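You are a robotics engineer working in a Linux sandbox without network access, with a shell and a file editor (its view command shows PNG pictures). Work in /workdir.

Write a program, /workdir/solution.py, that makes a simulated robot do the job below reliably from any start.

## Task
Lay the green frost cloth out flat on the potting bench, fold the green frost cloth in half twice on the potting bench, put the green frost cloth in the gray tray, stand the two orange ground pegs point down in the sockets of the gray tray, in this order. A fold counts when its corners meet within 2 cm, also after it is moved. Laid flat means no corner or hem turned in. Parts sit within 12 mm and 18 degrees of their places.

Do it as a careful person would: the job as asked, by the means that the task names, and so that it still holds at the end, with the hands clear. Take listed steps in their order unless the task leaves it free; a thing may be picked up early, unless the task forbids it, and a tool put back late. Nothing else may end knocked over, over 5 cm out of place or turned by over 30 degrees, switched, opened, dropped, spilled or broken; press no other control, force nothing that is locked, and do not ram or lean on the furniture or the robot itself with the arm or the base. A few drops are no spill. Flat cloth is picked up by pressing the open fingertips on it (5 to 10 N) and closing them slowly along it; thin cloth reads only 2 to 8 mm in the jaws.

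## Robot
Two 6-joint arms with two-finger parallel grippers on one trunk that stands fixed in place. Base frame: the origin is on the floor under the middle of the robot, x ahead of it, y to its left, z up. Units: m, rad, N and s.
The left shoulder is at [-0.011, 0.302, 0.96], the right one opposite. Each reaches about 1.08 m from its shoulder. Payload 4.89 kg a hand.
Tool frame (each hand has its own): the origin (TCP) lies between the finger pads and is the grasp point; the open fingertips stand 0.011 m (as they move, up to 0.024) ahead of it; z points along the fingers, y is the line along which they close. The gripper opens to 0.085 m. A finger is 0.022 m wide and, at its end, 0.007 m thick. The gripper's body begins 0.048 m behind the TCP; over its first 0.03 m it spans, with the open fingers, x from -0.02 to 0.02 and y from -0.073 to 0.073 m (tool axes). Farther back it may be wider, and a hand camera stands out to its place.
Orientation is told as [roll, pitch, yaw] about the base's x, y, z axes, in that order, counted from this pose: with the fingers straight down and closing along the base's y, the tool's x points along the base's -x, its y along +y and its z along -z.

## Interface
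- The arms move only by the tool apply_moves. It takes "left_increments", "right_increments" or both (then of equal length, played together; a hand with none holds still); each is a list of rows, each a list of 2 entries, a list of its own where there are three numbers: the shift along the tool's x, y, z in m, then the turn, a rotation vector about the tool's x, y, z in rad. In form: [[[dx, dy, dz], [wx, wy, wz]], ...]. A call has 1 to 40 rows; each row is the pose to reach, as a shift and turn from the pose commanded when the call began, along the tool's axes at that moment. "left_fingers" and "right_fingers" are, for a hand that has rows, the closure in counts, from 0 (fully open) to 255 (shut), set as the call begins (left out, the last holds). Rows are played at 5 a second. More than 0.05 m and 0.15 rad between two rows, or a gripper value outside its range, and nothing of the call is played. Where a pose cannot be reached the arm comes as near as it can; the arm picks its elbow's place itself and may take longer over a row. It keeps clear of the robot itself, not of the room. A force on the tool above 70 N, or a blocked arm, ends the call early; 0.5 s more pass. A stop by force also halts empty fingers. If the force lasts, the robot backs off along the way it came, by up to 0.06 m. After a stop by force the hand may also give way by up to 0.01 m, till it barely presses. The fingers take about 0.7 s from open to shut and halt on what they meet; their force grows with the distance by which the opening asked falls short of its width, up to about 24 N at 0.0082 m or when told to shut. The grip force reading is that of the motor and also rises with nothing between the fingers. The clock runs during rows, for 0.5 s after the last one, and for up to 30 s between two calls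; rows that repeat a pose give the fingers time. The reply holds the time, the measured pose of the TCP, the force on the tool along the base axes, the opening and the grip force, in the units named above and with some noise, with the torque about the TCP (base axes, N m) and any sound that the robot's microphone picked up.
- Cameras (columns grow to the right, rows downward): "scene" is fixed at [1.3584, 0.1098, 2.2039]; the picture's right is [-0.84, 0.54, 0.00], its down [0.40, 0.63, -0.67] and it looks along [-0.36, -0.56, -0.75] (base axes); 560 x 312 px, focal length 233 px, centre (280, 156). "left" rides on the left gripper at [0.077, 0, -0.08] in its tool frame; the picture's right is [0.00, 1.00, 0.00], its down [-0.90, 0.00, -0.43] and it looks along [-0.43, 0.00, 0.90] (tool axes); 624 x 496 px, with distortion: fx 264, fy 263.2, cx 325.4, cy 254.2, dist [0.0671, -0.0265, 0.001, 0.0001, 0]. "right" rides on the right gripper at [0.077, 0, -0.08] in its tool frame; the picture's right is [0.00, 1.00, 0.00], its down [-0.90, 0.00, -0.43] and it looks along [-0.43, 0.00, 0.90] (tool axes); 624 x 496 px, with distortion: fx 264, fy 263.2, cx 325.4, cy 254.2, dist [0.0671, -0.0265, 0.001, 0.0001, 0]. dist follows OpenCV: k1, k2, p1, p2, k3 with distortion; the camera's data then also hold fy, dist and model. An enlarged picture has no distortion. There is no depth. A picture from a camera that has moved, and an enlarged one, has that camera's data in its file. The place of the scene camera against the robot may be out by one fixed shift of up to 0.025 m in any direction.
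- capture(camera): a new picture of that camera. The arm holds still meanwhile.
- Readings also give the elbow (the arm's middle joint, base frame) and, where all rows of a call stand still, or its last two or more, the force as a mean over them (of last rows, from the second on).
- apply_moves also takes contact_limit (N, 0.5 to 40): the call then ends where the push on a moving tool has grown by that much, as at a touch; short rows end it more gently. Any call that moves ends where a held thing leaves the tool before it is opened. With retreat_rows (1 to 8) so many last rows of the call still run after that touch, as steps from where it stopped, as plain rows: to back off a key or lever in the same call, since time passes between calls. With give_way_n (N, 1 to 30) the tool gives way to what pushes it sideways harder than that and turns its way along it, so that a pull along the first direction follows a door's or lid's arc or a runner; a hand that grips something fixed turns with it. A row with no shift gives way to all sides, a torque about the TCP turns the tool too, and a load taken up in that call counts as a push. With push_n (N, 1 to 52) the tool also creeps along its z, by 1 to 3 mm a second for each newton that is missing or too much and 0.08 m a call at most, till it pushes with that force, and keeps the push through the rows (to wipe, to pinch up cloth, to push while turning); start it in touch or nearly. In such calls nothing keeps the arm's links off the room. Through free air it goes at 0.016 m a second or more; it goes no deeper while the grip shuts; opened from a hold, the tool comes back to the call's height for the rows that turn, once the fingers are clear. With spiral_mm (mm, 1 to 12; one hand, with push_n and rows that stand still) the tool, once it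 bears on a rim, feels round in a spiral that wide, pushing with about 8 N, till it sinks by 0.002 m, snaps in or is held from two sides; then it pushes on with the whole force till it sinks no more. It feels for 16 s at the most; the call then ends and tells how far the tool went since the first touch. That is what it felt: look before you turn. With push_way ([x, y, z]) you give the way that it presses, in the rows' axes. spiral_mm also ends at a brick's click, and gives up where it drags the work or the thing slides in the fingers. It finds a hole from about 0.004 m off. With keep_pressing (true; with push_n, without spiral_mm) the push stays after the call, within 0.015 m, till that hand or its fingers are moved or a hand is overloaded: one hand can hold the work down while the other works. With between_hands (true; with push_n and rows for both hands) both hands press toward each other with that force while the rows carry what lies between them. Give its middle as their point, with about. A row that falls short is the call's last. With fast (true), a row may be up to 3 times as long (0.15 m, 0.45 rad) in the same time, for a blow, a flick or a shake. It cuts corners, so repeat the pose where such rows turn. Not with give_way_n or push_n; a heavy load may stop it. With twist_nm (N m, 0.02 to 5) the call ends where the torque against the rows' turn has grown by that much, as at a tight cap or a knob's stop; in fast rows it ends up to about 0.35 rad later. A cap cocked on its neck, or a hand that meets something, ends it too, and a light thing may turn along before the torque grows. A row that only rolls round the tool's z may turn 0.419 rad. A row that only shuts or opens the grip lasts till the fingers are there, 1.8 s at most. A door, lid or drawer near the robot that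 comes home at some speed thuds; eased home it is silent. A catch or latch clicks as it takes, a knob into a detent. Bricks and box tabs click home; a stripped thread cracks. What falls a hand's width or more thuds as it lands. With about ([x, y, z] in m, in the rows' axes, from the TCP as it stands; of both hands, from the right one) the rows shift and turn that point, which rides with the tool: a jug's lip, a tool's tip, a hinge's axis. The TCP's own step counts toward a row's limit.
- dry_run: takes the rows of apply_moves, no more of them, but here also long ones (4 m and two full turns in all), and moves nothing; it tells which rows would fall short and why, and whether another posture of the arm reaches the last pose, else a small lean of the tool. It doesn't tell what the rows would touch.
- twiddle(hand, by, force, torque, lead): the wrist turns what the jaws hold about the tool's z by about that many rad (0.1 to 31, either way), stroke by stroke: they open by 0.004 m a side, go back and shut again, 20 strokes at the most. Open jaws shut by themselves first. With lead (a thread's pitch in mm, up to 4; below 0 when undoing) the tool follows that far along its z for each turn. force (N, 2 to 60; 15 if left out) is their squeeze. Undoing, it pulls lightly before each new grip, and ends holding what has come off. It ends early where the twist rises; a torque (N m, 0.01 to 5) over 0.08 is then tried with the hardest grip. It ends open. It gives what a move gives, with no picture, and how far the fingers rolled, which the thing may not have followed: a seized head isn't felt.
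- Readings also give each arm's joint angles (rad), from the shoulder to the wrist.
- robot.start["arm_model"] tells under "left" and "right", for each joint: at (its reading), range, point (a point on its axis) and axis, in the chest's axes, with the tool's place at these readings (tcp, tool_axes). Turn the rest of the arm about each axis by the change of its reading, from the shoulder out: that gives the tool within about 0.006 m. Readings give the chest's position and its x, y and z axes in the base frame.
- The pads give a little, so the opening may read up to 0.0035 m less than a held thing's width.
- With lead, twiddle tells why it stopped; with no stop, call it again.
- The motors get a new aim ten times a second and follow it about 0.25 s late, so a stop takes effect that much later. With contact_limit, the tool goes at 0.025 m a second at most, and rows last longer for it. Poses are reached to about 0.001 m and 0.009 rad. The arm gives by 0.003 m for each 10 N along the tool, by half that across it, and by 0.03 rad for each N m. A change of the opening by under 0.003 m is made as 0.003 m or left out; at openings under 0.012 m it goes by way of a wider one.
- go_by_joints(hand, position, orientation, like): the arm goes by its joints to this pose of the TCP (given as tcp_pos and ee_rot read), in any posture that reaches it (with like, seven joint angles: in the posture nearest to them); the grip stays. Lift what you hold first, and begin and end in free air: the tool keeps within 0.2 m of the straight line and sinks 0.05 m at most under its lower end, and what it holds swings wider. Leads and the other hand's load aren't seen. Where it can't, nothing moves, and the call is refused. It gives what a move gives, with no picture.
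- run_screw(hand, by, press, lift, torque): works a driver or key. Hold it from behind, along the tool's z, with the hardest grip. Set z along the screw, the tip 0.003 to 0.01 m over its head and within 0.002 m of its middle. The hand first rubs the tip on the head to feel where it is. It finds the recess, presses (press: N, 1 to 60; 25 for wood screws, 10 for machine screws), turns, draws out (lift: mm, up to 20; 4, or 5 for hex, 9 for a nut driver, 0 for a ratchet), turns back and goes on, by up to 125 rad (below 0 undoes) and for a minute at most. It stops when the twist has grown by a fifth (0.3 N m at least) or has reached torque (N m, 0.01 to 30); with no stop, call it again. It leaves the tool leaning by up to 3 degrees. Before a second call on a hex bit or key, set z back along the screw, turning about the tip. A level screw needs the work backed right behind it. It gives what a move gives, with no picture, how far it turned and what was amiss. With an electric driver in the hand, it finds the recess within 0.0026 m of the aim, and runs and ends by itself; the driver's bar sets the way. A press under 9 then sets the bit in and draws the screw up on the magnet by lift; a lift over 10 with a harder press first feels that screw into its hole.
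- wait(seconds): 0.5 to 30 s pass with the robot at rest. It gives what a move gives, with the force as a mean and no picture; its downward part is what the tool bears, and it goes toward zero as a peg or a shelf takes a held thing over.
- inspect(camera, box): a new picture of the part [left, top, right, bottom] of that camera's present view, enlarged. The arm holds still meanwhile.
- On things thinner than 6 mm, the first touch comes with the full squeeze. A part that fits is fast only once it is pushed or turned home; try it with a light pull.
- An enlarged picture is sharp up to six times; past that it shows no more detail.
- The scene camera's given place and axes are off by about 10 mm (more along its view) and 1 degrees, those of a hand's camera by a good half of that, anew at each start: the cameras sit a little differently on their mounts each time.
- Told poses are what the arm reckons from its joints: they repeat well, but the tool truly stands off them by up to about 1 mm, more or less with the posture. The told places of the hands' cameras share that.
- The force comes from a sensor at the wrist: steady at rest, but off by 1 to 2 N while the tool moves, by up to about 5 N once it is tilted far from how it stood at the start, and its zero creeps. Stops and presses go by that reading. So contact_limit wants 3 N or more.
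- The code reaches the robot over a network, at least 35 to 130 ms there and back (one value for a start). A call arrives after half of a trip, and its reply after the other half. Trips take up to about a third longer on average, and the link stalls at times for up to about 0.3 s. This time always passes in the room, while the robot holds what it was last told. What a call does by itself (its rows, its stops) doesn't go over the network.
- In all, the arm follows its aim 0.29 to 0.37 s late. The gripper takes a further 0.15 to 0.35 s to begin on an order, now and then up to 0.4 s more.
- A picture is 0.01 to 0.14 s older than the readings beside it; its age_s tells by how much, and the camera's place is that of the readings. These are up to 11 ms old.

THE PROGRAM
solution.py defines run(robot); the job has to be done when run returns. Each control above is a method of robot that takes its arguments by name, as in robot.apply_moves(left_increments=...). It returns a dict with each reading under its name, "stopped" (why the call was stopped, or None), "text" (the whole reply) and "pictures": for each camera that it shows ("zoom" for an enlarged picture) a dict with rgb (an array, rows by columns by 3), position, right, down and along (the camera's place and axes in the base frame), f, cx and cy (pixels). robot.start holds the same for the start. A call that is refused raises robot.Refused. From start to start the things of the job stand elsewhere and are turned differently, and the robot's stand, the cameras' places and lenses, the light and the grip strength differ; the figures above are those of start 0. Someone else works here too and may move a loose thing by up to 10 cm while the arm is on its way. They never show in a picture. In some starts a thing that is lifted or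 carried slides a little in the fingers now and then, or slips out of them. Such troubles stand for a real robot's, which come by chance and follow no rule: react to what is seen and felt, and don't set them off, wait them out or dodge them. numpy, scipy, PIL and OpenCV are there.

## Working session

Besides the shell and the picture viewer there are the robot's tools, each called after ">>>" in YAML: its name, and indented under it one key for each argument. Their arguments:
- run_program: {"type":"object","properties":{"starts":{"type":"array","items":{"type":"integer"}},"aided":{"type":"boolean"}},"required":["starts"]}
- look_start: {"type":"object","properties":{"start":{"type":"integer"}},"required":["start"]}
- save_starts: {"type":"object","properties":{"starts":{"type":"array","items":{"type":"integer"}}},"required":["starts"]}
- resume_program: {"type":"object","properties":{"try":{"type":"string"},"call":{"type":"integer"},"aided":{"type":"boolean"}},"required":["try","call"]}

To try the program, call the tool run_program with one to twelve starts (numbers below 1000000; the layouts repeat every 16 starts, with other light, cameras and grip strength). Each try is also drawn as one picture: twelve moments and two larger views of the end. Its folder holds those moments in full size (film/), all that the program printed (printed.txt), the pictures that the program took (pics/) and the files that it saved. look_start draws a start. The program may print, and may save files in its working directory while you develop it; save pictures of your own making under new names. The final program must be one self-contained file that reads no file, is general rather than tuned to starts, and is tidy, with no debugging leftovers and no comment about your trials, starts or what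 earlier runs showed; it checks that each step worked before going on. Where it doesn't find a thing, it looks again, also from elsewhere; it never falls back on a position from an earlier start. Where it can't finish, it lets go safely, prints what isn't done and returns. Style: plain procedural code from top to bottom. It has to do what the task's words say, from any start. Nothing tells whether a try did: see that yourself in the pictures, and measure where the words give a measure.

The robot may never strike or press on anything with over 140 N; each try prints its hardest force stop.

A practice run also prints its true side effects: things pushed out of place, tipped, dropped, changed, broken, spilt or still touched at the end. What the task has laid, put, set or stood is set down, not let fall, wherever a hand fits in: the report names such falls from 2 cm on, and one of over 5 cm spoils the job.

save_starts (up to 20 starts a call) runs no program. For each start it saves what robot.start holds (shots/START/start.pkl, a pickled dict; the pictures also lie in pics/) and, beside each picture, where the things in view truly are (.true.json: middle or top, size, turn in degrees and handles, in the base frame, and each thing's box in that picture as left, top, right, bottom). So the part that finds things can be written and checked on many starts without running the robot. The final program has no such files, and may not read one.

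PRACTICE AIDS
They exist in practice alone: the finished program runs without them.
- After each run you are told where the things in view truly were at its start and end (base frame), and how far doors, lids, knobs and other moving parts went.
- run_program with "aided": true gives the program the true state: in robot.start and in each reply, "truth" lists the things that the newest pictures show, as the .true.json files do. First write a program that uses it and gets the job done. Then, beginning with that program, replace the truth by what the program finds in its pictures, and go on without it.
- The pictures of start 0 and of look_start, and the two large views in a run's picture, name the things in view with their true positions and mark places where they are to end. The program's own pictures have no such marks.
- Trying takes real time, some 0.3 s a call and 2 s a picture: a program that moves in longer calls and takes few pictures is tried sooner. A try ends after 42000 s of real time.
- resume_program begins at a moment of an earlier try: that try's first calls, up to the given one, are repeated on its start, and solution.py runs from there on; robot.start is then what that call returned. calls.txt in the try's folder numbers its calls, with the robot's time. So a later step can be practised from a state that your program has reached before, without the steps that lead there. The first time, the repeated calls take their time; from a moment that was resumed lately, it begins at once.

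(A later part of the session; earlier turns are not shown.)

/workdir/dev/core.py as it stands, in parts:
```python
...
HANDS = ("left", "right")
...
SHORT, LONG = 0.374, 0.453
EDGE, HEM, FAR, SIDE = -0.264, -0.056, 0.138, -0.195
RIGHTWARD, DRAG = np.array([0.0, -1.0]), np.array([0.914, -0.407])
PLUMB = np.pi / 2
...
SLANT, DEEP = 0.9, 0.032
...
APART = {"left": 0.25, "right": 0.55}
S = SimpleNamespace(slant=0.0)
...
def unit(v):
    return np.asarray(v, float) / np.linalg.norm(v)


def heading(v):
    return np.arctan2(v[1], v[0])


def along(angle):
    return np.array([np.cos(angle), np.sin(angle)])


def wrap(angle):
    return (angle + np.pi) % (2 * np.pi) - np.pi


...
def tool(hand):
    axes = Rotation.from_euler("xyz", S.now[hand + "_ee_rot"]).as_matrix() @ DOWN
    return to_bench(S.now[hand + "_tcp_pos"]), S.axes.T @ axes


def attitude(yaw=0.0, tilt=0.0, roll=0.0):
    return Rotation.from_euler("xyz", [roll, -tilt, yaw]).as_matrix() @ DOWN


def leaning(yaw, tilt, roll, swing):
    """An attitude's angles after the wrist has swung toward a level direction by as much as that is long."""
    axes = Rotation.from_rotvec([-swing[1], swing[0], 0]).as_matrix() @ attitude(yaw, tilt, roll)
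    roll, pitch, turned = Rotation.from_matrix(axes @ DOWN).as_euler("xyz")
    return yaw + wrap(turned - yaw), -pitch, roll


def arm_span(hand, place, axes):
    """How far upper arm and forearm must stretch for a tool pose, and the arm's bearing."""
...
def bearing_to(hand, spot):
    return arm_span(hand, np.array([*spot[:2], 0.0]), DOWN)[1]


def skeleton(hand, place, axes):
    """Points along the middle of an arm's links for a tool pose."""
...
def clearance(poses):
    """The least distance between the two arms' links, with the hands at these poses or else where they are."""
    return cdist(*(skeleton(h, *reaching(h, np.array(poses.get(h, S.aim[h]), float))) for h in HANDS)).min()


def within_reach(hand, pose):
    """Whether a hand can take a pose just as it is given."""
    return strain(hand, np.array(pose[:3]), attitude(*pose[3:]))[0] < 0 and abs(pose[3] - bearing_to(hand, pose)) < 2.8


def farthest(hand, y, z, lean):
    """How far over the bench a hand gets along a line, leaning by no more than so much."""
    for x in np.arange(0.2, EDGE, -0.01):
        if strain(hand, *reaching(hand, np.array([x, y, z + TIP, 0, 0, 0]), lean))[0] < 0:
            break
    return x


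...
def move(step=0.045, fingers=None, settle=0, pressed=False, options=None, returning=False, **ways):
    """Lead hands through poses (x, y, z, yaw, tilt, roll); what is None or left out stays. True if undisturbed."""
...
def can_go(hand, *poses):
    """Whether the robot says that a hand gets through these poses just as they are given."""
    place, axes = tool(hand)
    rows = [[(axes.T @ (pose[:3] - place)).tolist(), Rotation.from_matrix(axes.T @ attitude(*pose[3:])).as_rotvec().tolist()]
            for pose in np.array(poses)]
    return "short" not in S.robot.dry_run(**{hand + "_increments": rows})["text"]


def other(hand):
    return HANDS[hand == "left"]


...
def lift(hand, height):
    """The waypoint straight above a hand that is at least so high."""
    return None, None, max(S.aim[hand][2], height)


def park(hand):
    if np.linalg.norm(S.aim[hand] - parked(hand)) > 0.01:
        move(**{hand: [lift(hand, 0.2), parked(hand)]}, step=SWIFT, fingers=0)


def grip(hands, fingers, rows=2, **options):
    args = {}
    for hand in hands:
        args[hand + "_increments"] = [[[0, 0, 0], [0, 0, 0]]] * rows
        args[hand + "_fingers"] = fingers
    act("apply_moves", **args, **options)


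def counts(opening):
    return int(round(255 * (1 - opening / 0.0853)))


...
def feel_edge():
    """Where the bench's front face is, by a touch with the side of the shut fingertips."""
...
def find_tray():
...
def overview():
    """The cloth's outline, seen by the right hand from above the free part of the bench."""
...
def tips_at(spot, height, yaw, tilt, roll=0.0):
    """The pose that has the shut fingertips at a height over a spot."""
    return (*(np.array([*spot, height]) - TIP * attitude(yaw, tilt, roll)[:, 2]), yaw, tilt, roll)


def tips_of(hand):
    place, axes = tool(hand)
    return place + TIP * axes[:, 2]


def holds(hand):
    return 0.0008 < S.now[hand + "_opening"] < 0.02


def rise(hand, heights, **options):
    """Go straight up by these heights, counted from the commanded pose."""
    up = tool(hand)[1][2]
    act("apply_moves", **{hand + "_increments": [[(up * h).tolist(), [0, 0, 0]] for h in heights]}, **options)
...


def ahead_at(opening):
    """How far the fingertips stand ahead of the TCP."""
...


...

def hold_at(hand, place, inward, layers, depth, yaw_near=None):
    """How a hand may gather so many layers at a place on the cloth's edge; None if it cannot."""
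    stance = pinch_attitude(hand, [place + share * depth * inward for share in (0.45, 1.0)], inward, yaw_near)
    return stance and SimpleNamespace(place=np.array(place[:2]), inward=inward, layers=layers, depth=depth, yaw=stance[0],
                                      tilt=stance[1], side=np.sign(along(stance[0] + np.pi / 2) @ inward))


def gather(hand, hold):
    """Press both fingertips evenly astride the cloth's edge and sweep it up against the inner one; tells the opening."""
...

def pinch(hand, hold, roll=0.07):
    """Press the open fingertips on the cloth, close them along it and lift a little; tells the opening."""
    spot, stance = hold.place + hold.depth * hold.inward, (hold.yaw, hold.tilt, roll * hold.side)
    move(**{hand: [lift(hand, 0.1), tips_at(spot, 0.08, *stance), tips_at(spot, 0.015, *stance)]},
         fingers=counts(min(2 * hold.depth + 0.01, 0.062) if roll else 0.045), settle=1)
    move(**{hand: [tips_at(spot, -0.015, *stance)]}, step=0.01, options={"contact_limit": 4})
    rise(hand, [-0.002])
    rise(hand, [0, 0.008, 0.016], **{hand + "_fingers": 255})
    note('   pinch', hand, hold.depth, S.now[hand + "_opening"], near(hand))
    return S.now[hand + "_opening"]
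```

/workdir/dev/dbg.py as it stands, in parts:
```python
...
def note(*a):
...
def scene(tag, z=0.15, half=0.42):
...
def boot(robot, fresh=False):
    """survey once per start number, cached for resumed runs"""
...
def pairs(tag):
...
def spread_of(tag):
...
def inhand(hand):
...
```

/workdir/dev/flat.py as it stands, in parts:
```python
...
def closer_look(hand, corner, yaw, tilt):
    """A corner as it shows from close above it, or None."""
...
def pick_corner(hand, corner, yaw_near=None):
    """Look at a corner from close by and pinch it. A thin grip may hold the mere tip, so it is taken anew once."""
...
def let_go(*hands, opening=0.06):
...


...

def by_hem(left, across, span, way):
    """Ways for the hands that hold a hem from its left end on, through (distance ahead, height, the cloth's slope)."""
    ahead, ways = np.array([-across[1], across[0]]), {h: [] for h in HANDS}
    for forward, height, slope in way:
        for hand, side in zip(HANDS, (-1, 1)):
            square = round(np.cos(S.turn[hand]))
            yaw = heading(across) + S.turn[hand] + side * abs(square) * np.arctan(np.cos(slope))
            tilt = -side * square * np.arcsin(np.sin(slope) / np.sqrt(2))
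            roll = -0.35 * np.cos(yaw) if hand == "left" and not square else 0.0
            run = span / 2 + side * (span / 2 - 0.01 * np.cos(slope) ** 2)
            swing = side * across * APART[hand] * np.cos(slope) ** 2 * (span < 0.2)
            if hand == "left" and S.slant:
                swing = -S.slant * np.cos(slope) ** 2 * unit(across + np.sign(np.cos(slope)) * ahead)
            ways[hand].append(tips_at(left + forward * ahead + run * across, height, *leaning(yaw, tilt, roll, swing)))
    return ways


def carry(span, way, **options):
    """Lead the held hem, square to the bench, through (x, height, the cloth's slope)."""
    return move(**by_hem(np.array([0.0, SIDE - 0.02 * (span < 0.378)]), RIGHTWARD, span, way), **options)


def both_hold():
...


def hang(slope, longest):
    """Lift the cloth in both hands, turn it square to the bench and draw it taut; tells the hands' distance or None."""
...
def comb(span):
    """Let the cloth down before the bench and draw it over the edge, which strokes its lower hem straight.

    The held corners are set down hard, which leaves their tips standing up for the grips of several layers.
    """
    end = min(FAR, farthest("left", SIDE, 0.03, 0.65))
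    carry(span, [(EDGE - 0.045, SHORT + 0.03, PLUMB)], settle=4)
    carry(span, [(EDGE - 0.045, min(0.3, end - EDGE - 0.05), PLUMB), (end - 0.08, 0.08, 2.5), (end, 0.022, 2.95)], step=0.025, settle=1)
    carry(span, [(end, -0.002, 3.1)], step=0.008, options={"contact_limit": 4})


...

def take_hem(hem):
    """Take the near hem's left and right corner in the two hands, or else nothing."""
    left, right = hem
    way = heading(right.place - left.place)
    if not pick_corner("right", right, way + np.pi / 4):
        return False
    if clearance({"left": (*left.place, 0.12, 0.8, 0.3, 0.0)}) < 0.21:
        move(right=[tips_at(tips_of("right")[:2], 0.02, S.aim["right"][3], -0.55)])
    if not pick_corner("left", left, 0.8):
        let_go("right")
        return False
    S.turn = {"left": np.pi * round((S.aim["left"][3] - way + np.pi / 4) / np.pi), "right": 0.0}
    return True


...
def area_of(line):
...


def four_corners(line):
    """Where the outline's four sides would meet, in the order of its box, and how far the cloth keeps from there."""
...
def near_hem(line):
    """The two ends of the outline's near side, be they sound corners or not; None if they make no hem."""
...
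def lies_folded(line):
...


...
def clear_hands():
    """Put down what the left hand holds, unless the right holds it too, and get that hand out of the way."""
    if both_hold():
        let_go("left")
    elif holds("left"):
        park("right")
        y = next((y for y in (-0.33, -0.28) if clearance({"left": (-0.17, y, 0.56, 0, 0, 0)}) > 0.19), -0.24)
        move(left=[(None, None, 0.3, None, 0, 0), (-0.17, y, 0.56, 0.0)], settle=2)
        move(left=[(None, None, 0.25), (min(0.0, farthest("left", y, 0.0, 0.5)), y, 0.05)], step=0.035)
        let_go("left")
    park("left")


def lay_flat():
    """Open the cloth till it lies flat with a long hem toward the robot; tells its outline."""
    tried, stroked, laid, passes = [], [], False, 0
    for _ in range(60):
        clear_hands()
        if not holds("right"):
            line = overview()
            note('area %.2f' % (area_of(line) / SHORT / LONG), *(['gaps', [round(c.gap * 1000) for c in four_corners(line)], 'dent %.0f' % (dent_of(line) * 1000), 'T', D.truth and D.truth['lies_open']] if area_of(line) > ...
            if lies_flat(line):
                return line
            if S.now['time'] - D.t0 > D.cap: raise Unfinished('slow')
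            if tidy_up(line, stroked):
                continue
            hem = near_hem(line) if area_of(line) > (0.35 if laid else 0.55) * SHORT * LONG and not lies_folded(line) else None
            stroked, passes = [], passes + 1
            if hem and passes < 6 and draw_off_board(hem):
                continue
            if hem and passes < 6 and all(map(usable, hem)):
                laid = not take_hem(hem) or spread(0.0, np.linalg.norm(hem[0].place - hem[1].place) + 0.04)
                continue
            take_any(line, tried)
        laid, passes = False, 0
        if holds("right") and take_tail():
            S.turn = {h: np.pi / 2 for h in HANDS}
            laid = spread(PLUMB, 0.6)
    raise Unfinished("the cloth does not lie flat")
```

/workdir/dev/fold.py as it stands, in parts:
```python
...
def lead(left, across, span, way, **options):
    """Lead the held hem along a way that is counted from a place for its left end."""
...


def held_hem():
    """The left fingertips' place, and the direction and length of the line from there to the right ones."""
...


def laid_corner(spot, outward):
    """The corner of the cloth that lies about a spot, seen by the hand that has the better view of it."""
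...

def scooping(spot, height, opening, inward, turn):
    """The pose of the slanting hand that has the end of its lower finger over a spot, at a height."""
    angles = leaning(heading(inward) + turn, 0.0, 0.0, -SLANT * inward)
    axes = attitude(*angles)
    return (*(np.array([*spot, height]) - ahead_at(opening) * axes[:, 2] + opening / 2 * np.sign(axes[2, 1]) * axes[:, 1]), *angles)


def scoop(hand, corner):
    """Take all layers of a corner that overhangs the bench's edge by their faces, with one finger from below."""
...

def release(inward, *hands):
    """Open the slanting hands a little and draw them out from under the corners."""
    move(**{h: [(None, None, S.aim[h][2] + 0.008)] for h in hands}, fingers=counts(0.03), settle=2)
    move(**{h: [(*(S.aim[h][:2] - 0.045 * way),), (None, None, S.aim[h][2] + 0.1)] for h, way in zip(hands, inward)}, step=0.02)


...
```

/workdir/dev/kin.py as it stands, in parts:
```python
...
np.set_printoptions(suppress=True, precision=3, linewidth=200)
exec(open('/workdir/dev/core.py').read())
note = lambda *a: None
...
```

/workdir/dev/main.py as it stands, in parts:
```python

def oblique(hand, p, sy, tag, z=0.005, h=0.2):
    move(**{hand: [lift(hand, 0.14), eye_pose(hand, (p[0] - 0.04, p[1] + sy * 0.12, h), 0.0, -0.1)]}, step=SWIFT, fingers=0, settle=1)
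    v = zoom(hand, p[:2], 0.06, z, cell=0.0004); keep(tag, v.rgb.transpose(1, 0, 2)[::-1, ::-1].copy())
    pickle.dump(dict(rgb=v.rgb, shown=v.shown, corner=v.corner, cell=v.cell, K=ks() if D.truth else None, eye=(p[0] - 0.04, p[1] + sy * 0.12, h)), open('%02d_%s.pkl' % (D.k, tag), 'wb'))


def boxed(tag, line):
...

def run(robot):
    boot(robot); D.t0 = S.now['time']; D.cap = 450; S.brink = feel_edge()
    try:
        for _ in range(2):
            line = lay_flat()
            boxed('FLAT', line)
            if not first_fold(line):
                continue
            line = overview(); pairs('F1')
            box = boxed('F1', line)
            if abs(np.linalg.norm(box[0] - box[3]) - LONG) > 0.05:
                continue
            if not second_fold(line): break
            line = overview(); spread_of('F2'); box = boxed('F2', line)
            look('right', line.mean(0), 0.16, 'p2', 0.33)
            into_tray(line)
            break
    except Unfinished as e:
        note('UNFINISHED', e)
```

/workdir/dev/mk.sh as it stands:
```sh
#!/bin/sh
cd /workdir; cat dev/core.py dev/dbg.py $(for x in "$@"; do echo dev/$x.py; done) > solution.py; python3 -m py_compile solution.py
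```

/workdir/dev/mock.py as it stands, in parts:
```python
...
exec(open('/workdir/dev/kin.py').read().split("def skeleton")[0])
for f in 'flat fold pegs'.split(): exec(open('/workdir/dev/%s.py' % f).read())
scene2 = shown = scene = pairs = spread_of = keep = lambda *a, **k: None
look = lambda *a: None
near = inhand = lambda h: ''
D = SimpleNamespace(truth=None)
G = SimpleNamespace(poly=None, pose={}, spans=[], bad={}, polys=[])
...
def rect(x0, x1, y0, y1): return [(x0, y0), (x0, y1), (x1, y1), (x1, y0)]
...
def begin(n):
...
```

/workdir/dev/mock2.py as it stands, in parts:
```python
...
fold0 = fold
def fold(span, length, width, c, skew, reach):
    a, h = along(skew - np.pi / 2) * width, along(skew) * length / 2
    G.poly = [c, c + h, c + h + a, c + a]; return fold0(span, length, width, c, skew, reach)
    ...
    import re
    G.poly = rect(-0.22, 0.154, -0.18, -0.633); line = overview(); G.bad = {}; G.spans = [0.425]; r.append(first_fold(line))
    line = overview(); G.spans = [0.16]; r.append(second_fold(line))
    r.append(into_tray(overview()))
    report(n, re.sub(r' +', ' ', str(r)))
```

```bash
cd /workdir; cp dev/fold.py dev/fold_075.py; cat > /tmp/e.py <<'E'
exec(open('/workdir/dev/ed.py').read())
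F='/workdir/dev/fold.py'
cut(F, 'def release(', 'def oblique(' if 'def oblique(' in open(F).read() else None, '') if False else None
s=open(F).read()
s=s[:s.index('def release(')]
s+='''def release(hand, opening):
    """Open a hand a little and draw it back along its fingers, which leaves a corner where it is."""
    move(**{hand: [(None, None, S.aim[hand][2] + 0.01)]}, fingers=counts(opening), settle=3)
    move(**{hand: [(*(S.aim[hand][:3] - 0.08 * tool(hand)[1][:, 2]),)]}, step=0.018)


def fold(span, length, width, corner, skew, overlap):
    """Draw the hanging cloth over the bench's edge till its left corner is at a place, and lay the held hem on the other."""
    across, half, inset = along(skew - np.pi / 2), length / 2, (width - span) / 2
    ahead, start = along(skew), np.array([S.brink - 0.035, corner[1] - inset])
    lead(start, RIGHTWARD, span, [(0.0, length + 0.02, PLUMB)], settle=5)
    lead(start, RIGHTWARD, span, [(0.0, length - 0.06, PLUMB)])
    run = overlap / 2 * (1 + np.log(4 * (length - overlap) / overlap))
    watched = corner + width * across * (skew > 0)
    for _ in range(4):
        lead(corner + inset * across, across, span, [(run, length - overlap, 1.6)], step=0.02, settle=1)
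        lag = (watched - laid_corner(watched, across * (1 if skew else -1) - ahead)) @ ahead
        note('pull %.3f lag %.3f' % (run, lag)); pairs('   at')
        if lag < 0.003:
            break
        run += min(lag, 0.015)
    left = laid_corner(corner, -ahead - across)
    turning = min(half + 0.008, farthest("left", left[1] - inset, half, 1.2) - left[0])
    lead(left + inset * across, across, span,
         [(turning, half - 0.037, 1.5), (0.8 * half, 0.775 * half, 1.15), (0.115, 0.12, 0.85)], step=0.025, settle=1)
    if not both_hold():
        return False
    left, right = laid_corner(left, -ahead - across), laid_corner(left + width * across, across - ahead)
    note('low', left.round(4), right.round(4)); pairs('look')
    left[0] -= 0.35 * max(S.brink - left[0], 0.0)
    across, reach = unit(right - left), (S.depth + 0.007) / np.sqrt(2)
    lead(left + (reach - 0.01 + 0.003 * (not skew)) * across, across, span + 0.008,
         [(reach + 0.055, 0.055, 0.5), (reach + 0.03, 0.022, 0.2), (reach, 0.014, 0.2)], step=0.02, settle=1)
    note('tips', *[tips_of(h).round(3) for h in HANDS], 'depth %.3f' % S.depth); scene2('rel', [*(left + width / 2 * across), 0.0], width * 0.7); note('   in', inhand('left'), '|', inhand('right'))
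    held = both_hold()
    release("right", 0.045)
    release("left", 0.025)
    clear_hands()
    return held


def first_fold(line):
    """Hang the flat cloth by its near hem and fold that onto the other."""
    left, right = four_corners(line)[::3]
    if not pick_corner("right", right, -np.pi / 4):
        return False
    make_room(left)
    start = left.tip + [0.029, -0.028]
    shift = np.array([S.brink + 0.004 - start[0], 0.0])
    shift[1] = -0.004 - shift[0] ** 2 / (2 * LONG)
    slide("left", start, shift)
    left.place = left.tip + shift
    if not scoop("left", left):
        return False
    S.turn, S.slant = {"left": np.pi, "right": 0.0}, SLANT
    span = hang(0.0, LONG - 0.016)
    return span and fold(span, SHORT, LONG, np.array([S.brink - 0.017, SIDE - 0.01]), 0.1, 0.174)


def second_fold(line):
    """Hang the strip by its left end, turn it and fold that end onto the other."""
    loose, closed = four_corners(line)[:2]
    park("right")
    if not scoop("left", loose):
        return False
    for depth in (0.021, 0.021, 0.026):
        hold = hold_at("right", closed.place, closed.inward, 1, depth, -0.8)
        seen = hold and closer_look("right", closed, hold.yaw, hold.tilt)
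        hold = seen and hold_at("right", seen.place, closed.inward, 1, depth, -0.8)
        if hold and pinch("right", hold, 0.1) > 0.0014:
            break
    else:
        return False
    S.turn, S.slant = {h: 0.0 for h in HANDS}, SLANT
    left, across, span = held_hem()
    lead(left + [0.03, 0.0], along(-0.6), span, [(0.0, 0.15, 2.2)], step=0.04)
    left, top = np.array([-0.2, SIDE - 0.05]), [(0.0, LONG + 0.03, PLUMB)]
    lead(left, RIGHTWARD, span, top)
    lead(left, RIGHTWARD, SHORT / 2 - 0.02, top, step=0.0008, options={"contact_limit": 3})
    span = held_hem()[2] - 0.003
    scene('hang', 0.25, 0.42); note('span %.3f' % span, [(S.now[h + '_opening'], inhand(h)) for h in HANDS])
    return both_hold() and fold(span, LONG, SHORT / 2, np.array([S.brink + 0.04, SIDE - 0.045]), 0.0, 0.11)


def into_tray(line):
    """Take the packet by its four corners, hang it over the tray and lay it in."""
    corner, _, opposite, _ = four_corners(line)
    size, inward = np.linalg.norm(opposite.tip - corner.tip), unit(opposite.tip - corner.tip)
    park("right")
    tray = find_tray()
    way = along(tray.yaw - np.arctan2(SHORT / 2, LONG / 2))
    far, drop = tray.middle + size / 2 * way, size - 0.018
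    hand = min(HANDS, key=lambda h: cdist([corner.tip, far], [S.shoulder[h][:2]]).max())
    park(other(hand))
    for depth in (0.05, 0.06):
        hold = hold_at(hand, corner.tip, inward, 4, depth)
        if hold and gather(hand, hold) > 0.004:
            break
        let_go(hand)
    else:
        return False
    start = S.aim[hand][3]
    yaw = start + wrap(heading(way) - heading(inward))
    move(**{hand: [tips_at(corner.tip + run * inward, height, start, 0.0) for run, height in ((0.02, 0.05), (0.14, 0.2), (0.13, 0.37))]
            + [tips_at(far + 0.025 * way, 0.37, yaw, 0.0)]}, step=0.035, settle=4)
    scene2('hung', [*far, 0.2], 0.25); spread_of('hung')
    slope = (-0.025, drop + 0.01), (0.02, drop - 0.01), (0.08, drop - 0.045), (0.17, drop - 0.13), (size - 0.08, 0.08), (size - 0.06, 0.035)
    move(**{hand: [tips_at(far - run * way, height, yaw, 0.0) for run, height in slope]}, step=0.02, settle=1)
    S.stack = far - (size - 0.06) * way
    let_go(hand, opening=0.05)
    look(hand, tray.middle - [0.06, 0], 0.2, 'tray', 0.37, 0.02); spread_of('tray'); oblique(hand, S.stack, -0.6, 'stack', 0.03)
    return True


def out_of_tray(spot):
    """Pinch the cloth that lies in the tray with the right hand and lift it clear."""
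    park("left")
    for inside in (0.0, 0.03, 0.06):
        hold = hold_at("right", spot - inside * unit(spot), -unit(spot), 1, 0.02, level=0.06)
        if hold and pinch("right", hold, 0.0, 0.05) > 0.0014:
            move(right=[(None, None, 0.2), (-0.05, -0.05, 0.6, None, 0.0, 0.0)])
            return
'''
open(F,'w').write(s)
L='/workdir/dev/flat.py'
sub(L,'''    if clearance({"left": (*left.place, 0.12, 0.8, 0.3, 0.0)}) < 0.21:
        move(right=[tips_at(tips_of("right")[:2], 0.02, S.aim["right"][3], -0.55)])
    if not pick''','''    make_room(left)
    if not pick''')
sub(L,'''def take_hem(hem):''','''def make_room(corner):
    """Lean the right hand about its fingertips if its arm would bar the left one from a corner."""
    if clearance({"left": (*corner.place, 0.12, 0.8, 0.3, 0.0)}) < 0.21:
        move(right=[tips_at(tips_of("right")[:2], 0.02, S.aim["right"][3], -0.55)])


def take_hem(hem):''')
sub(L,'''    """Let the cloth down before the bench and draw it over the edge, which strokes its lower hem straight.

    The held corners are set down hard, which leaves their tips standing up for the grips of several layers.
    """''','''    """Let the cloth down before the bench and draw it over the edge, which strokes its lower hem straight."""''')
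sub(L,'''    carry(span, [(end, -0.002, 3.1)], step=0.008, options={"contact_limit": 4})
''','')
sub(L,'''            hem = near_hem(line) if area_of(line) > (0.35 if laid else 0.55) * SHORT * LONG and not lies_folded(line) else None
''','''            share = area_of(line) / SHORT / LONG
            hem = near_hem(line) if (share > 0.3 if laid else share > 0.55 and not lies_folded(line)) else None
''')
sub(L,'''    """Put down what the left hand holds, unless the right holds it too, and get that hand out of the way."""
''','''    """Put down what the left hand holds, unless the right holds it too, and get that hand out of the way."""
    S.slant = 0.0
''')
C='/workdir/dev/core.py'
sub(C,'''def hold_at(hand, place, inward, layers, depth, yaw_near=None):''','''def hold_at(hand, place, inward, layers, depth, yaw_near=None, level=0.0):''')
sub(C,'''for share in (0.45, 1.0)], inward, yaw_near)''','''for share in (0.45, 1.0)], inward, yaw_near, level)''')
s=open(C).read(); s=s[:s.index('def pinch(hand')]
s+='''def pinch(hand, hold, roll=0.07, level=0.0):
    """Press the open fingertips on the cloth, close them along it and lift a little; tells the opening.

    Near its base an arm is stiff, so there, as from a wide opening, the fingers close bit by bit.
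    """
    spot, stance = hold.place + hold.depth * hold.inward, (hold.yaw, hold.tilt, roll * hold.side)
    wide = min(2 * hold.depth + 0.01, 0.062) if roll else 0.045
    move(**{hand: [lift(hand, level + 0.1)] + [tips_at(spot, level + z, *stance) for z in (0.08, 0.015)]}, fingers=counts(wide), settle=1)
    move(**{hand: [tips_at(spot, -0.015, *stance)]}, step=0.01, options={"contact_limit": 4})
    rise(hand, [-0.002])
    if wide > 0.055 or np.linalg.norm(spot - S.shoulder[hand][:2]) < 0.55:
        for opening in np.linspace(wide, 0.012, 5)[1:]:
            grip([hand], counts(opening), rows=1)
    rise(hand, [0, 0.008, 0.016], **{hand + "_fingers": 255})
    note('   pinch', hand, hold.depth, S.now[hand + "_opening"], near(hand))
    return S.now[hand + "_opening"]
'''
open(C,'w').write(s)
M='/workdir/dev/main.py'
s=open(M).read(); s=s[:s.index('def run(')]
s+='''def run(robot):
    boot(robot); D.t0 = S.now['time']; D.cap = 620; S.brink = feel_edge()
    try:
        for _ in range(4):
            line = lay_flat()
            boxed('FLAT', line)
            if not first_fold(line):
                continue
            line = overview(); pairs('F1')
            box = boxed('F1', line)
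            if abs(np.linalg.norm(box[0] - box[3]) - LONG) > 0.05:
                continue
            if not second_fold(line): continue
            line = overview(); spread_of('F2'); box = boxed('F2', line)
            oblique('right', box[0], 0.0, 'p2')
            if not into_tray(line): continue
            if S.now['time'] - D.t0 > D.cap - 150: break
            out_of_tray(S.stack)
    except Unfinished as e:
        note('UNFINISHED', e)
'''
open(M,'w').write(s)
K='/workdir/dev/mock2.py'
sub(K,'''def fold(span, length, width, c, skew, reach):''','''oblique = lambda *a: None
slide0 = slide
def slide(hand, start, shift):
    slide0(hand, start, shift); G.poly = [np.array(G.poly[1]) + shift if i == 1 else p for i, p in enumerate(G.poly)]
def fold(span, length, width, c, skew, reach):''')
sub(K,"G.poly = rect(-0.22, 0.154, -0.18, -0.633)","G.poly = rect(-0.22, 0.154, -0.633, -0.18)")
sub(K,"r.append(into_tray(overview()))","D.thick = 1; r.append(into_tray(overview())); out_of_tray(S.stack)")
E
python3 /tmp/e.py; python3 dev/mock2.py 14 0 1 9 5 11 10 7 15 2 3 8 2>&1 | cut -c1-170
```

```text
Traceback (most recent call last):
  File "/workdir/dev/mock2.py", line 11, in <module>
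    G.poly = rect(-0.22, 0.154, -0.18, -0.633); line = overview(); G.bad = {}; G.spans = [0.425]; r.append(first_fold(line))
                                                                                                           ~~~~~~~~~~^^^^^^
  File "<string>", line 110, in first_fold
NameError: name 'make_room' is not definedTraceback (most recent call last):
  File "/tmp/e.py", line 131, in <module>
    sub(L,'''    if clearance({"left": (*left.place, 0.12, 0.8, 0.3, 0.0)}) < 0.21:
    ~~~^^^^^^^^^^^^^^^^^^^^^^^^^^^^^^^^^^^^^^^^^^^^^^^^^^^^^^^^^^^^^^^^^^^^^^^^^^^^
            move(right=[tips_at(tips_of("right")[:2], 0.02, S.aim["right"][3], -0.55)])
            ^^^^^^^^^^^^^^^^^^^^^^^^^^^^^^^^^^^^^^^^^^^^^^^^^^^^^^^^^^^^^^^^^^^^^^^^^^^
        if not pick''','''    make_room(left)
        ^^^^^^^^^^^^^^^^^^^^^^^^^^^^^^^^^^^^^
        if not pick''')
        ^^^^^^^^^^^^^^^
  File "<string>", line 2, in sub
FileNotFoundError: [Errno 2] No such file or directory: '/workdir/dev//workdir/dev/flat.py.py'
```

```bash
cd /workdir; cat dev/ed.py; cat > dev/ed.py <<'E'
def path(f): return f if '/' in f else '/workdir/dev/%s.py' % f
def sub(f, a, b):
    s = open(path(f)).read(); assert s.count(a) == 1, (f, s.count(a), a[:60]); open(path(f), 'w').write(s.replace(a, b))
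def cut(f, start, end, new):
    s = open(path(f)).read(); i = s.index(start); j = s.index(end, i) if end else len(s); open(path(f), 'w').write(s[:i] + new + s[j:])
E
cp dev/fold_075.py dev/fold.py; python3 /tmp/e.py && python3 dev/mock2.py 14 0 1 9 5 11 10 7 15 2 3 8 2>&1 | cut -c1-170
```

```text
def sub(f, a, b, n=1):
    f = '/workdir/dev/%s.py' % f; s = open(f).read(); assert s.count(a) >= 1, (f, a[:60]); open(f, 'w').write(s.replace(a, b) if n == 0 else s.replace(a, b, n))
def cut(f, start, end, new):
    f = '/workdir/dev/%s.py' % f; s = open(f).read(); i = s.index(start); j = s.index(end, i) if end else len(s); open(f, 'w').write(s[:i] + new + s[j:])
14 t 179 [' scoop left [-0.305 -0.191] -0.68 [-0.291 -0.202] 0.0', True, ' scoop left [-0.297 -0.205] -0.68 [-0.291 -0.21 ] 0.0', True, True]
     tray right pinch<second_fold 0.001 [[-0.31, -0.2, 0.03], [-0.12, -0.2, 0.01]]
     tray left lead<fold 0.018 [[-0.22, -0.24, 0.03], [-0.21, -0.42, 0.04]]
     tray right pinch<out_of_tray 0.042 [[-0.45, 0.59, 0.36], [-0.06, 0.03, 0.01]]
0 t 178 [' scoop left [-0.305 -0.191] -0.68 [-0.291 -0.202] 0.0', True, ' scoop left [-0.297 -0.205] -0.68 [-0.291 -0.21 ] 0.0', True, True]
     tray left lead<fold 0.018 [[-0.22, -0.24, 0.03], [-0.21, -0.42, 0.04]]
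     tray right pinch<out_of_tray 0.028 [[-0.45, 0.67, 0.36], [-0.05, 0.04, 0.02]]
1 t 186 [' scoop left [-0.305 -0.191] -0.68 [-0.291 -0.202] 0.0', True, ' scoop left [-0.297 -0.205] -0.68 [-0.291 -0.21 ] 0.0', True, True]
     arms lead<fold 0.045 [[-0.32, -0.23, 0.49], [-0.31, -0.43, 0.49]]
     tray left lead<fold 0.018 [[-0.22, -0.24, 0.03], [-0.21, -0.42, 0.04]]
     tray right pinch<out_of_tray 0.028 [[-0.45, 0.51, 0.36], [-0.05, 0.04, 0.02]]
9 t 183 [' scoop left [-0.305 -0.191] -0.68 [-0.291 -0.202] 0.0', True, ' scoop left [-0.297 -0.205] -0.68 [-0.291 -0.21 ] 0.0', True, True]
     tray right pinch<second_fold 0.001 [[-0.31, -0.2, 0.03], [-0.12, -0.2, 0.01]]
     tray left lead<fold 0.018 [[-0.22, -0.24, 0.03], [-0.21, -0.42, 0.04]]
     tray right pinch<out_of_tray 0.028 [[-0.45, 0.41, 0.36], [-0.05, 0.04, 0.02]]
5 t 180 [' scoop left [-0.305 -0.191] -0.68 [-0.291 -0.202] 0.0', True, ' scoop left [-0.297 -0.205] -0.68 [-0.291 -0.21 ] 0.0', True, True]
     tray left lead<fold 0.018 [[-0.22, -0.24, 0.03], [-0.21, -0.42, 0.04]]
     tray right pinch<out_of_tray 0.042 [[-0.45, 0.64, 0.36], [-0.06, 0.03, 0.01]]
11 t 191 [' scoop left [-0.305 -0.191] -0.68 [-0.291 -0.202] 0.45', True, ' scoop left [-0.297 -0.205] -0.68 [-0.291 -0.21 ] 0.45', True, True]
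     beamk left scoop<first_fold 0.016 [[-0.29, -0.2, 0.01], [-0.21, -0.63, 0.03]]
     beam left scoop<first_fold 0.006 [[-0.29, -0.2, 0.01], [-0.21, -0.63, 0.03]]
     beamk left scoop<second_fold 0.016 [[-0.29, -0.21, 0.01], [-0.13, -0.8, 0.36]]
     beam left scoop<second_fold 0.006 [[-0.29, -0.21, 0.01], [-0.13, -0.8, 0.36]]
     tray left lead<fold 0.002 [[-0.21, -0.24, 0.04], [-0.2, -0.42, 0.04]]
     strain left park<clear_hands 0.002 [[-0.16, 0.14, 0.27], [-0.22, -0.47, 0.11]]
     tray right pinch<out_of_tray 0.028 [[-0.3, 0.54, 0.36], [-0.05, 0.04, 0.02]]
10 t 184 [' scoop left [-0.305 -0.191] -0.68 [-0.291 -0.202] 0.45', True, ' scoop left [-0.297 -0.205] -0.68 [-0.291 -0.21 ] 0.45', True, True]
     tray left lead<fold 0.018 [[-0.22, -0.24, 0.03], [-0.21, -0.42, 0.04]]
     tray right pinch<out_of_tray 0.038 [[-0.45, 0.49, 0.36], [-0.06, 0.03, 0.01]]
7 t 184 [' scoop left [-0.305 -0.191] -0.68 [-0.291 -0.202] 0.0', True, ' scoop left [-0.297 -0.205] -0.68 [-0.291 -0.21 ] 0.0', True, True]
     tray left lead<fold 0.018 [[-0.22, -0.24, 0.03], [-0.21, -0.42, 0.04]]
     tray right pinch<out_of_tray 0.028 [[-0.45, 0.64, 0.36], [-0.05, 0.04, 0.02]]
15 t 185 [' scoop left [-0.305 -0.191] -0.68 [-0.291 -0.202] 0.15', True, ' scoop left [-0.297 -0.205] -0.68 [-0.291 -0.21 ] 0.15', True, True]
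     tray right pinch<second_fold 0.001 [[-0.31, -0.2, 0.03], [-0.12, -0.2, 0.01]]
     tray left lead<fold 0.018 [[-0.22, -0.24, 0.03], [-0.21, -0.42, 0.04]]
     tray right pinch<out_of_tray 0.028 [[-0.45, 0.59, 0.36], [-0.05, 0.04, 0.02]]
2 t 184 [' scoop left [-0.305 -0.191] -0.68 [-0.291 -0.202] 0.0', True, ' scoop left [-0.297 -0.205] -0.68 [-0.291 -0.21 ] 0.0', True, True]
     tray right pinch<second_fold 0.001 [[-0.31, -0.2, 0.03], [-0.12, -0.2, 0.01]]
     tray left lead<fold 0.018 [[-0.22, -0.24, 0.03], [-0.21, -0.42, 0.04]]
     tray right pinch<out_of_tray 0.032 [[-0.45, 0.59, 0.36], [-0.06, 0.04, 0.01]]
3 t 184 [' scoop left [-0.305 -0.191] -0.68 [-0.291 -0.202] 0.0', True, ' scoop left [-0.297 -0.205] -0.68 [-0.291 -0.21 ] 0.0', True, True]
     tray right pinch<second_fold 0.001 [[-0.31, -0.2, 0.03], [-0.12, -0.2, 0.01]]
     tray left lead<fold 0.018 [[-0.22, -0.24, 0.03], [-0.21, -0.42, 0.04]]
     tray right pinch<out_of_tray 0.032 [[-0.45, 0.64, 0.36], [-0.06, 0.04, 0.01]]
8 t 184 [' scoop left [-0.305 -0.191] -0.68 [-0.291 -0.202] 0.3', True, ' scoop left [-0.297 -0.205] -0.68 [-0.291 -0.21 ] 0.3', True, True]
     tray right pinch<second_fold 0.001 [[-0.31, -0.2, 0.03], [-0.12, -0.2, 0.01]]
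     tray left lead<fold 0.018 [[-0.22, -0.24, 0.03], [-0.21, -0.42, 0.04]]
     tray right pinch<out_of_tray 0.032 [[-0.45, 0.54, 0.36], [-0.06, 0.04, 0.01]]
```

```bash
cd /workdir; cat > /tmp/e.py <<'E'
exec(open('/workdir/dev/ed.py').read())
cut('fold', 'def scooping(', 'def release(', '''def scooping(spot, height, opening, way, slant):
    """The pose of the left hand, slanting along a way, that has the end of its lower finger over a spot, at a height."""
    angles = leaning(heading(way) + np.pi / 2, 0.0, 0.0, -slant * way)
    axes = attitude(*angles)
    return (*(np.array([*spot, height]) - ahead_at(opening) * axes[:, 2] + opening / 2 * np.sign(axes[2, 1]) * axes[:, 1]), *angles)


def scoop(corner):
    """Take all layers of a corner that overhangs the bench's edge by their faces, with one left finger from below."""
    corner = closer_look("left", corner, 0.0, 0.0)
    if not corner or corner.place[0] > S.brink - 0.016:
        note('   no overhang', corner and corner.place); pairs('   before')
        return False
    S.depth = min(DEEP, (S.brink - 0.011 - corner.place[0]) / corner.inward[0])
    spot = corner.place + S.depth * corner.inward
    for slant, skew in ((s, k) for k in (0.0, -0.2, 0.2, -0.4) for s in (SLANT, 0.8, 0.7, 0.6)):
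        way = along(heading(corner.inward) + skew)
        stages = [scooping(spot - back * way, height, 0.07, way, slant)
                  for back, height in ((0.035, 0.05), (0.035, -0.002), (0.0, -0.033), (0.0, 0.002))]
        if all(within_reach("left", pose) for pose in stages) and can_go("left", *stages):
            break
    note('   scoop', corner.place.round(3), round(heading(corner.inward), 2), 'depth %.3f' % S.depth, slant, skew); pairs('   before')
    move(left=stages[:2], fingers=counts(0.07))
    for stage in stages[2:]:
        move(left=[stage], step=0.012, options={"contact_limit": 5})
    for opening in (0.045, 0.02, 0.0):
        move(left=[scooping(spot, 0.004, opening, way, slant)], fingers=counts(opening), settle=1)
    move(left=[(None, None, S.aim["left"][2] + 0.015)], settle=1)
    note('   scooped', S.now['left_opening'], inhand('left'))
    return holds("left")


''')
sub('fold','scoop("left", left)','scoop(left)'); sub('fold','scoop("left", loose)','scoop(loose)')
cut('fold','def out_of_tray(',None,'''def out_of_tray(spot):
    """Pinch the cloth that lies in the tray and lift it clear."""
    for inside in (0.0, 0.03, 0.06):
        for hand in HANDS[::-1]:
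            park(other(hand))
            hold = hold_at(hand, spot - inside * unit(spot), -unit(spot), 1, 0.02, level=0.02)
            if hold and pinch(hand, hold, 0.0, 0.05) > 0.0014:
                move(**{hand: [(None, None, 0.2), (-0.12, -0.05, 0.56, None, 0.0, 0.0)]})
                return
''')
cut('flat','def by_hem(','def carry(','''def on_hem(hand, left, across, span, station, give):
    """The pose of a hand that holds its end of a hem at a station, its wrist giving way outward by so much."""
    (forward, height, slope), ahead, side = station, np.array([-across[1], across[0]]), -1 if hand == "left" else 1
    square, flat = round(np.cos(S.turn[hand])), np.cos(slope) ** 2
    spot = left + forward * ahead + (span / 2 + side * (span / 2 - 0.01 * flat)) * across
    yaw = heading(across) + S.turn[hand] + side * abs(square) * np.arctan(np.cos(slope))
    tilt = -side * square * np.arcsin(np.sin(slope) / np.sqrt(2))
    roll = -0.35 * np.cos(yaw) if hand == "left" and not square else 0.0
    swing = side * across * APART[hand] * flat * (span < 0.2) + give * unit(spot - S.shoulder[hand][:2])
    if hand == "left" and S.slant:
        swing = -S.slant * flat * unit(across + np.sign(np.cos(slope)) * ahead)
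    return tips_at(spot, height, *leaning(yaw, tilt, roll, swing))


def by_hem(left, across, span, way):
    """Ways for the hands that hold a hem from its left end on, through (distance ahead, height, the cloth's slope)."""
    stations = [max(({h: on_hem(h, left, across, span, station, give * (h == "right")) for h in HANDS}
                     for give in (0.0, 0.2, 0.4, 0.6, 0.8)), key=lambda poses: min(clearance(poses), 0.18)) for station in way]
    return {h: [poses[h] for poses in stations] for h in HANDS}


''')
sub('mock2',"oblique = lambda *a: None","oblique = lambda *a: None\ncan_go = lambda *a: True")
E
python3 /tmp/e.py && python3 dev/mock2.py 14 0 1 9 5 11 10 15 8 2>&1 | grep -v "0.001 \|0.018 " | cut -c1-170
```

```text
14 t 177 [' scoop [-0.305 -0.191] -0.68 depth 0.017 0.9 0.0', True, ' scoop [-0.297 -0.205] -0.68 depth 0.008 0.9 0.0', True, True]
     tray right pinch<out_of_tray 0.042 [[-0.45, 0.59, 0.36], [-0.06, 0.03, 0.01]]
0 t 175 [' scoop [-0.305 -0.191] -0.68 depth 0.017 0.9 0.0', True, ' scoop [-0.297 -0.205] -0.68 depth 0.008 0.9 0.0', True, True]
     tray right pinch<out_of_tray 0.028 [[-0.45, 0.67, 0.36], [-0.05, 0.04, 0.02]]
1 t 183 [' scoop [-0.305 -0.191] -0.68 depth 0.017 0.9 0.0', True, ' scoop [-0.297 -0.205] -0.68 depth 0.008 0.9 0.0', True, True]
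     tray right pinch<out_of_tray 0.028 [[-0.45, 0.51, 0.36], [-0.05, 0.04, 0.02]]
9 t 180 [' scoop [-0.305 -0.191] -0.68 depth 0.017 0.9 0.0', True, ' scoop [-0.297 -0.205] -0.68 depth 0.008 0.9 0.0', True, True]
     tray right pinch<out_of_tray 0.028 [[-0.45, 0.41, 0.36], [-0.05, 0.04, 0.02]]
5 t 177 [' scoop [-0.305 -0.191] -0.68 depth 0.017 0.9 0.0', True, ' scoop [-0.297 -0.205] -0.68 depth 0.008 0.9 0.0', True, True]
     tray right pinch<out_of_tray 0.042 [[-0.45, 0.64, 0.36], [-0.06, 0.03, 0.01]]
11 t 184 [' scoop [-0.305 -0.191] -0.68 depth 0.017 0.6 -0.4', True, ' scoop [-0.297 -0.205] -0.68 depth 0.008 0.6 -0.4', True, True]
     beam left scoop<first_fold 0.002 [[-0.28, -0.22, 0.0], [-0.21, -0.63, 0.03]]
     beam left scoop<second_fold 0.003 [[-0.28, -0.23, 0.0], [-0.13, -0.8, 0.36]]
     tray left lead<fold 0.002 [[-0.21, -0.24, 0.04], [-0.2, -0.42, 0.04]]
     strain left park<clear_hands 0.002 [[-0.16, 0.14, 0.27], [-0.22, -0.47, 0.11]]
     tray right pinch<out_of_tray 0.028 [[-0.3, 0.54, 0.36], [-0.05, 0.04, 0.02]]
10 t 179 [' scoop [-0.305 -0.191] -0.68 depth 0.017 0.7 0.0', True, ' scoop [-0.297 -0.205] -0.68 depth 0.008 0.7 0.0', True, True]
     tray right pinch<out_of_tray 0.038 [[-0.45, 0.49, 0.36], [-0.06, 0.03, 0.01]]
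15 t 181 [' scoop [-0.305 -0.191] -0.68 depth 0.017 0.8 0.0', True, ' scoop [-0.297 -0.205] -0.68 depth 0.008 0.9 0.0', True, True]
     tray right pinch<out_of_tray 0.028 [[-0.45, 0.59, 0.36], [-0.05, 0.04, 0.02]]
8 t 180 [' scoop [-0.305 -0.191] -0.68 depth 0.017 0.8 0.0', True, ' scoop [-0.297 -0.205] -0.68 depth 0.008 0.8 0.0', True, True]
     tray right pinch<out_of_tray 0.031 [[-0.45, 0.54, 0.36], [-0.06, 0.04, 0.02]]
```

```bash
cd /workdir; cat > /tmp/r.py <<'E'
exec(open('/workdir/dev/mock.py').read().split("if __name__")[0])
for n in (11,10,15,8):
    begin(n); print(n, S.shoulder['left'].round(2))
    for y in (-0.2,-0.235):
      for slant, skew in ((0.9,0),(0.7,0),(0.6,0),(0.7,0.3)):
        way = along(-np.pi/4+skew); spot=np.array([-0.296,y]); out=[]
        for back,h in ((0.035,0.05),(0.035,-0.002),(0,-0.033)):
            p = scooping(spot-back*way,h,0.07,way,slant); place,axes=np.array(p[:3]),attitude(*p[3:])
            links=skeleton('left',place,axes); span,b=arm_span('left',place,axes)
            out.append('%.3f %.3f %.3f|'%(cdist(links[60:],links[:20]).min(), np.hypot(*(links[60]-links[0])[:2]), span))
        print('  ',y,slant,skew,*out, round(p[3]-bearing_to('left',p),2))
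E
python3 /tmp/r.py; python3 - <<'E'
import cv2,glob
print(sorted(glob.glob('/workdir/runs/071_start11/*.jpg'))[:12])
E
dev/v.sh 071 '^0[1-9]_(hang|tail)|^1[0-9]_(hang|away)' -4 420 11
```

```text
11 [-0.45  0.12  0.16]
   -0.2 0.9 0 0.011 0.168 0.038| 0.017 0.168 0.064| 0.052 0.195 0.115| 1.51
   -0.2 0.7 0 0.156 0.200 0.085| 0.084 0.200 0.071| 0.117 0.229 0.115| 1.52
   -0.2 0.6 0 0.195 0.219 0.112| 0.144 0.219 0.091| 0.160 0.249 0.128| 1.52
   -0.2 0.7 0.3 0.197 0.239 0.128| 0.154 0.239 0.117| 0.160 0.257 0.145| 1.8
   -0.235 0.9 0 0.099 0.203 0.090| 0.065 0.203 0.104| 0.107 0.229 0.149| 1.59
   -0.235 0.7 0 0.189 0.234 0.124| 0.144 0.234 0.116| 0.166 0.263 0.154| 1.58
   -0.235 0.6 0 0.223 0.253 0.147| 0.184 0.253 0.132| 0.200 0.283 0.167| 1.58
   -0.235 0.7 0.3 0.230 0.274 0.165| 0.198 0.274 0.157| 0.204 0.292 0.182| 1.87
10 [-0.65  0.07  0.16]
   -0.2 0.9 0 0.165 0.237 0.119| 0.130 0.237 0.124| 0.165 0.271 0.177| 1.14
   -0.2 0.7 0 0.237 0.277 0.167| 0.205 0.277 0.157| 0.226 0.311 0.199| 1.14
   -0.2 0.6 0 0.267 0.299 0.194| 0.239 0.299 0.180| 0.257 0.333 0.218| 1.15
   -0.2 0.7 0.3 0.228 0.277 0.172| 0.197 0.277 0.166| 0.220 0.311 0.207| 1.43
   -0.235 0.9 0 0.180 0.256 0.146| 0.153 0.256 0.153| 0.185 0.291 0.204| 1.21
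   -0.235 0.7 0 0.250 0.297 0.190| 0.222 0.297 0.183| 0.243 0.331 0.224| 1.21
   -0.235 0.6 0 0.280 0.319 0.216| 0.255 0.319 0.204| 0.273 0.354 0.242| 1.22
   -0.235 0.7 0.3 0.248 0.302 0.200| 0.223 0.302 0.194| 0.242 0.335 0.234| 1.5
15 [-0.6   0.17  0.16]
   -0.2 0.9 0 0.186 0.267 0.167| 0.163 0.267 0.174| 0.194 0.302 0.222| 1.38
   -0.2 0.7 0 0.255 0.308 0.205| 0.229 0.308 0.199| 0.249 0.343 0.240| 1.39
   -0.2 0.6 0 0.286 0.330 0.229| 0.262 0.330 0.219| 0.279 0.365 0.257| 1.39
   -0.2 0.7 0.3 0.269 0.327 0.226| 0.245 0.327 0.221| 0.261 0.356 0.256| 1.68
   -0.235 0.9 0 0.213 0.297 0.201| 0.194 0.297 0.208| 0.221 0.331 0.253| 1.44
   -0.235 0.7 0 0.276 0.337 0.236| 0.254 0.337 0.232| 0.274 0.371 0.271| 1.44
   -0.235 0.6 0 0.306 0.359 0.259| 0.284 0.359 0.250| 0.301 0.393 0.287| 1.44
   -0.235 0.7 0.3 0.293 0.358 0.259| 0.272 0.358 0.255| 0.286 0.387 0.288| 1.73
8 [-0.65  0.12  0.16]
   -0.2 0.9 0 0.188 0.265 0.159| 0.164 0.265 0.165| 0.194 0.300 0.215| 1.24
   -0.2 0.7 0 0.256 0.306 0.201| 0.231 0.306 0.194| 0.250 0.341 0.236| 1.24
   -0.2 0.6 0 0.287 0.329 0.226| 0.263 0.329 0.215| 0.280 0.363 0.253| 1.25
   -0.2 0.7 0.3 0.258 0.314 0.212| 0.233 0.314 0.207| 0.252 0.346 0.246| 1.53
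   -0.235 0.9 0 0.209 0.289 0.189| 0.188 0.289 0.195| 0.216 0.324 0.242| 1.3
   -0.235 0.7 0 0.274 0.330 0.227| 0.250 0.330 0.222| 0.270 0.365 0.263| 1.31
   -0.235 0.6 0 0.303 0.352 0.251| 0.281 0.352 0.242| 0.299 0.387 0.279| 1.31
   -0.235 0.7 0.3 0.279 0.341 0.241| 0.257 0.341 0.237| 0.275 0.373 0.274| 1.6
['/workdir/runs/071_start11/01_over.jpg', '/workdir/runs/071_start11/02_close.jpg', '/workdir/runs/071_start11/03_close.jpg', '/workdir/runs/071_start11/04_tail.jpg', '/workdir/runs/071_start11/05_tail.jpg', '/workdir/runs/071_start11/06_tail.jpg', '/workdir/runs/071_start11/07_tail.jpg', '/workdir/runs/071_start11/08_close.jpg', '/workdir/runs/071_start11/09_close.jpg', '/workdir/runs/071_start11/10_hang.jpg', '/workdir/runs/071_start11/11_over.jpg', '/workdir/runs/071_start11/12_close.jpg']
(840, 2259, 3)
```

```bash
cd /workdir; cat > /tmp/e.py <<'E'
exec(open('/workdir/dev/ed.py').read())
sub('fold','def scoop(corner):','''def scooping_place(overhang):
    """The place by the bench's edge, as far left as the left arm allows, for a corner that it is to take from below."""
    way = along(-np.pi / 4)
    for y in np.arange(SIDE - 0.01, -0.3, -0.005):
        if within_reach("left", scooping(np.array([S.brink - 0.036, y + 0.01]), 0.0, 0.07, way, 0.65)):
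            break
    return np.array([S.brink - overhang, y])


def scoop(corner):''')
sub('fold','''    start = left.tip + [0.029, -0.028]
    shift = np.array([S.brink + 0.004 - start[0], 0.0])
    shift[1] = -0.004 - shift[0] ** 2 / (2 * LONG)
    slide("left", start, shift)
''','''    shift = scooping_place(0.025) - left.tip
    shift[1] = min(shift[1], -0.004 - shift[0] ** 2 / (2 * LONG))
    slide("left", left.tip + [0.029, -0.028], shift)
''')
sub('fold','np.array([S.brink - 0.017, SIDE - 0.01]), 0.1','scooping_place(0.017), 0.1')
sub('fold','''def fold(span, length, width, corner, skew, overlap):
''','''def fold(span, length, width, corner, skew, overlap):
''')
E
python3 /tmp/e.py && python3 dev/mock2.py 1 11 10 15 2>&1 | grep -v "0.001 \|0.018 \|out_of" | cut -c1-170;  python3 dev/mock2.py 14 11 | head -3 | cut -c1-1500; sed -i 's/r.append(first_fold(line))$/first_fold(line)/' dev/mock.py; dev/mk.sh flat fold main
```

```text
1 t 186 [' scoop [-0.305 -0.205] -0.66 depth 0.017 0.9 0.0', True, ' scoop [-0.297 -0.205] -0.68 depth 0.008 0.9 0.0', True, True]
11 t 193 [' scoop [-0.305 -0.256] -0.59 depth 0.016 0.8 0.0', True, ' scoop [-0.297 -0.255] -0.68 depth 0.008 0.6 0.0', True, True]
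     beam left scoop<first_fold 0.004 [[-0.29, -0.27, 0.01], [-0.21, -0.63, 0.03]]
     beamk left scoop<first_fold 0.003 [[-0.29, -0.27, 0.01], [-0.21, -0.63, 0.03]]
     tray left lead<fold 0.002 [[-0.21, -0.24, 0.04], [-0.2, -0.42, 0.04]]
     strain left park<clear_hands 0.002 [[-0.16, 0.14, 0.27], [-0.22, -0.47, 0.11]]
10 t 181 [' scoop [-0.305 -0.205] -0.66 depth 0.017 0.7 0.0', True, ' scoop [-0.297 -0.205] -0.68 depth 0.008 0.7 0.0', True, True]
15 t 184 [' scoop [-0.305 -0.205] -0.66 depth 0.017 0.9 0.0', True, ' scoop [-0.297 -0.205] -0.68 depth 0.008 0.9 0.0', True, True]
14 t 179 [' scoop [-0.305 -0.205] -0.66 depth 0.017 0.9 0.0', ' by left 463 67 [-0.079 -0.18 0.328] [-0.251 -0.656]', ' by right 131 353 [-0.033 -0.637 0.328] [-0.251 -0.656]', ' by left 519 353 [-0.079 -0.18 0.328] [-0.297 -0.205]', ' by right 187 67 [-0.033 -0.637 0.328] [-0.297 -0.205]', ' by left 516 247 [-0.224 -0.191 0.24 ] [-0.297 -0.205]', ' by right 211 245 [-0.146 -0.617 0.249] [-0.252 -0.656]', True, ' scoop [-0.297 -0.205] -0.68 depth 0.008 0.9 0.0', ' by right 220 243 [-0.047 -0.434 0.471] [-0.24 -0.24]', ' by right 220 243 [-0.047 -0.434 0.471] [-0.24 -0.24]', ' by left 134 232 [-0.07 -0.144 0.154] [-0.24 -0.24]', ' by right 307 136 [-0.13 -0.433 0.247] [-0.24 -0.24]', ' by left 288 271 [-0.07 -0.144 0.154] [-0.24 -0.427]', ' by right 191 266 [-0.13 -0.433 0.247] [-0.24 -0.427]', True, True]
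     tray right pinch<second_fold 0.001 [[-0.31, -0.2, 0.03], [-0.12, -0.2, 0.01]]
     tray left lead<fold 0.018 [[-0.22, -0.24, 0.03], [-0.21, -0.42, 0.04]]
```

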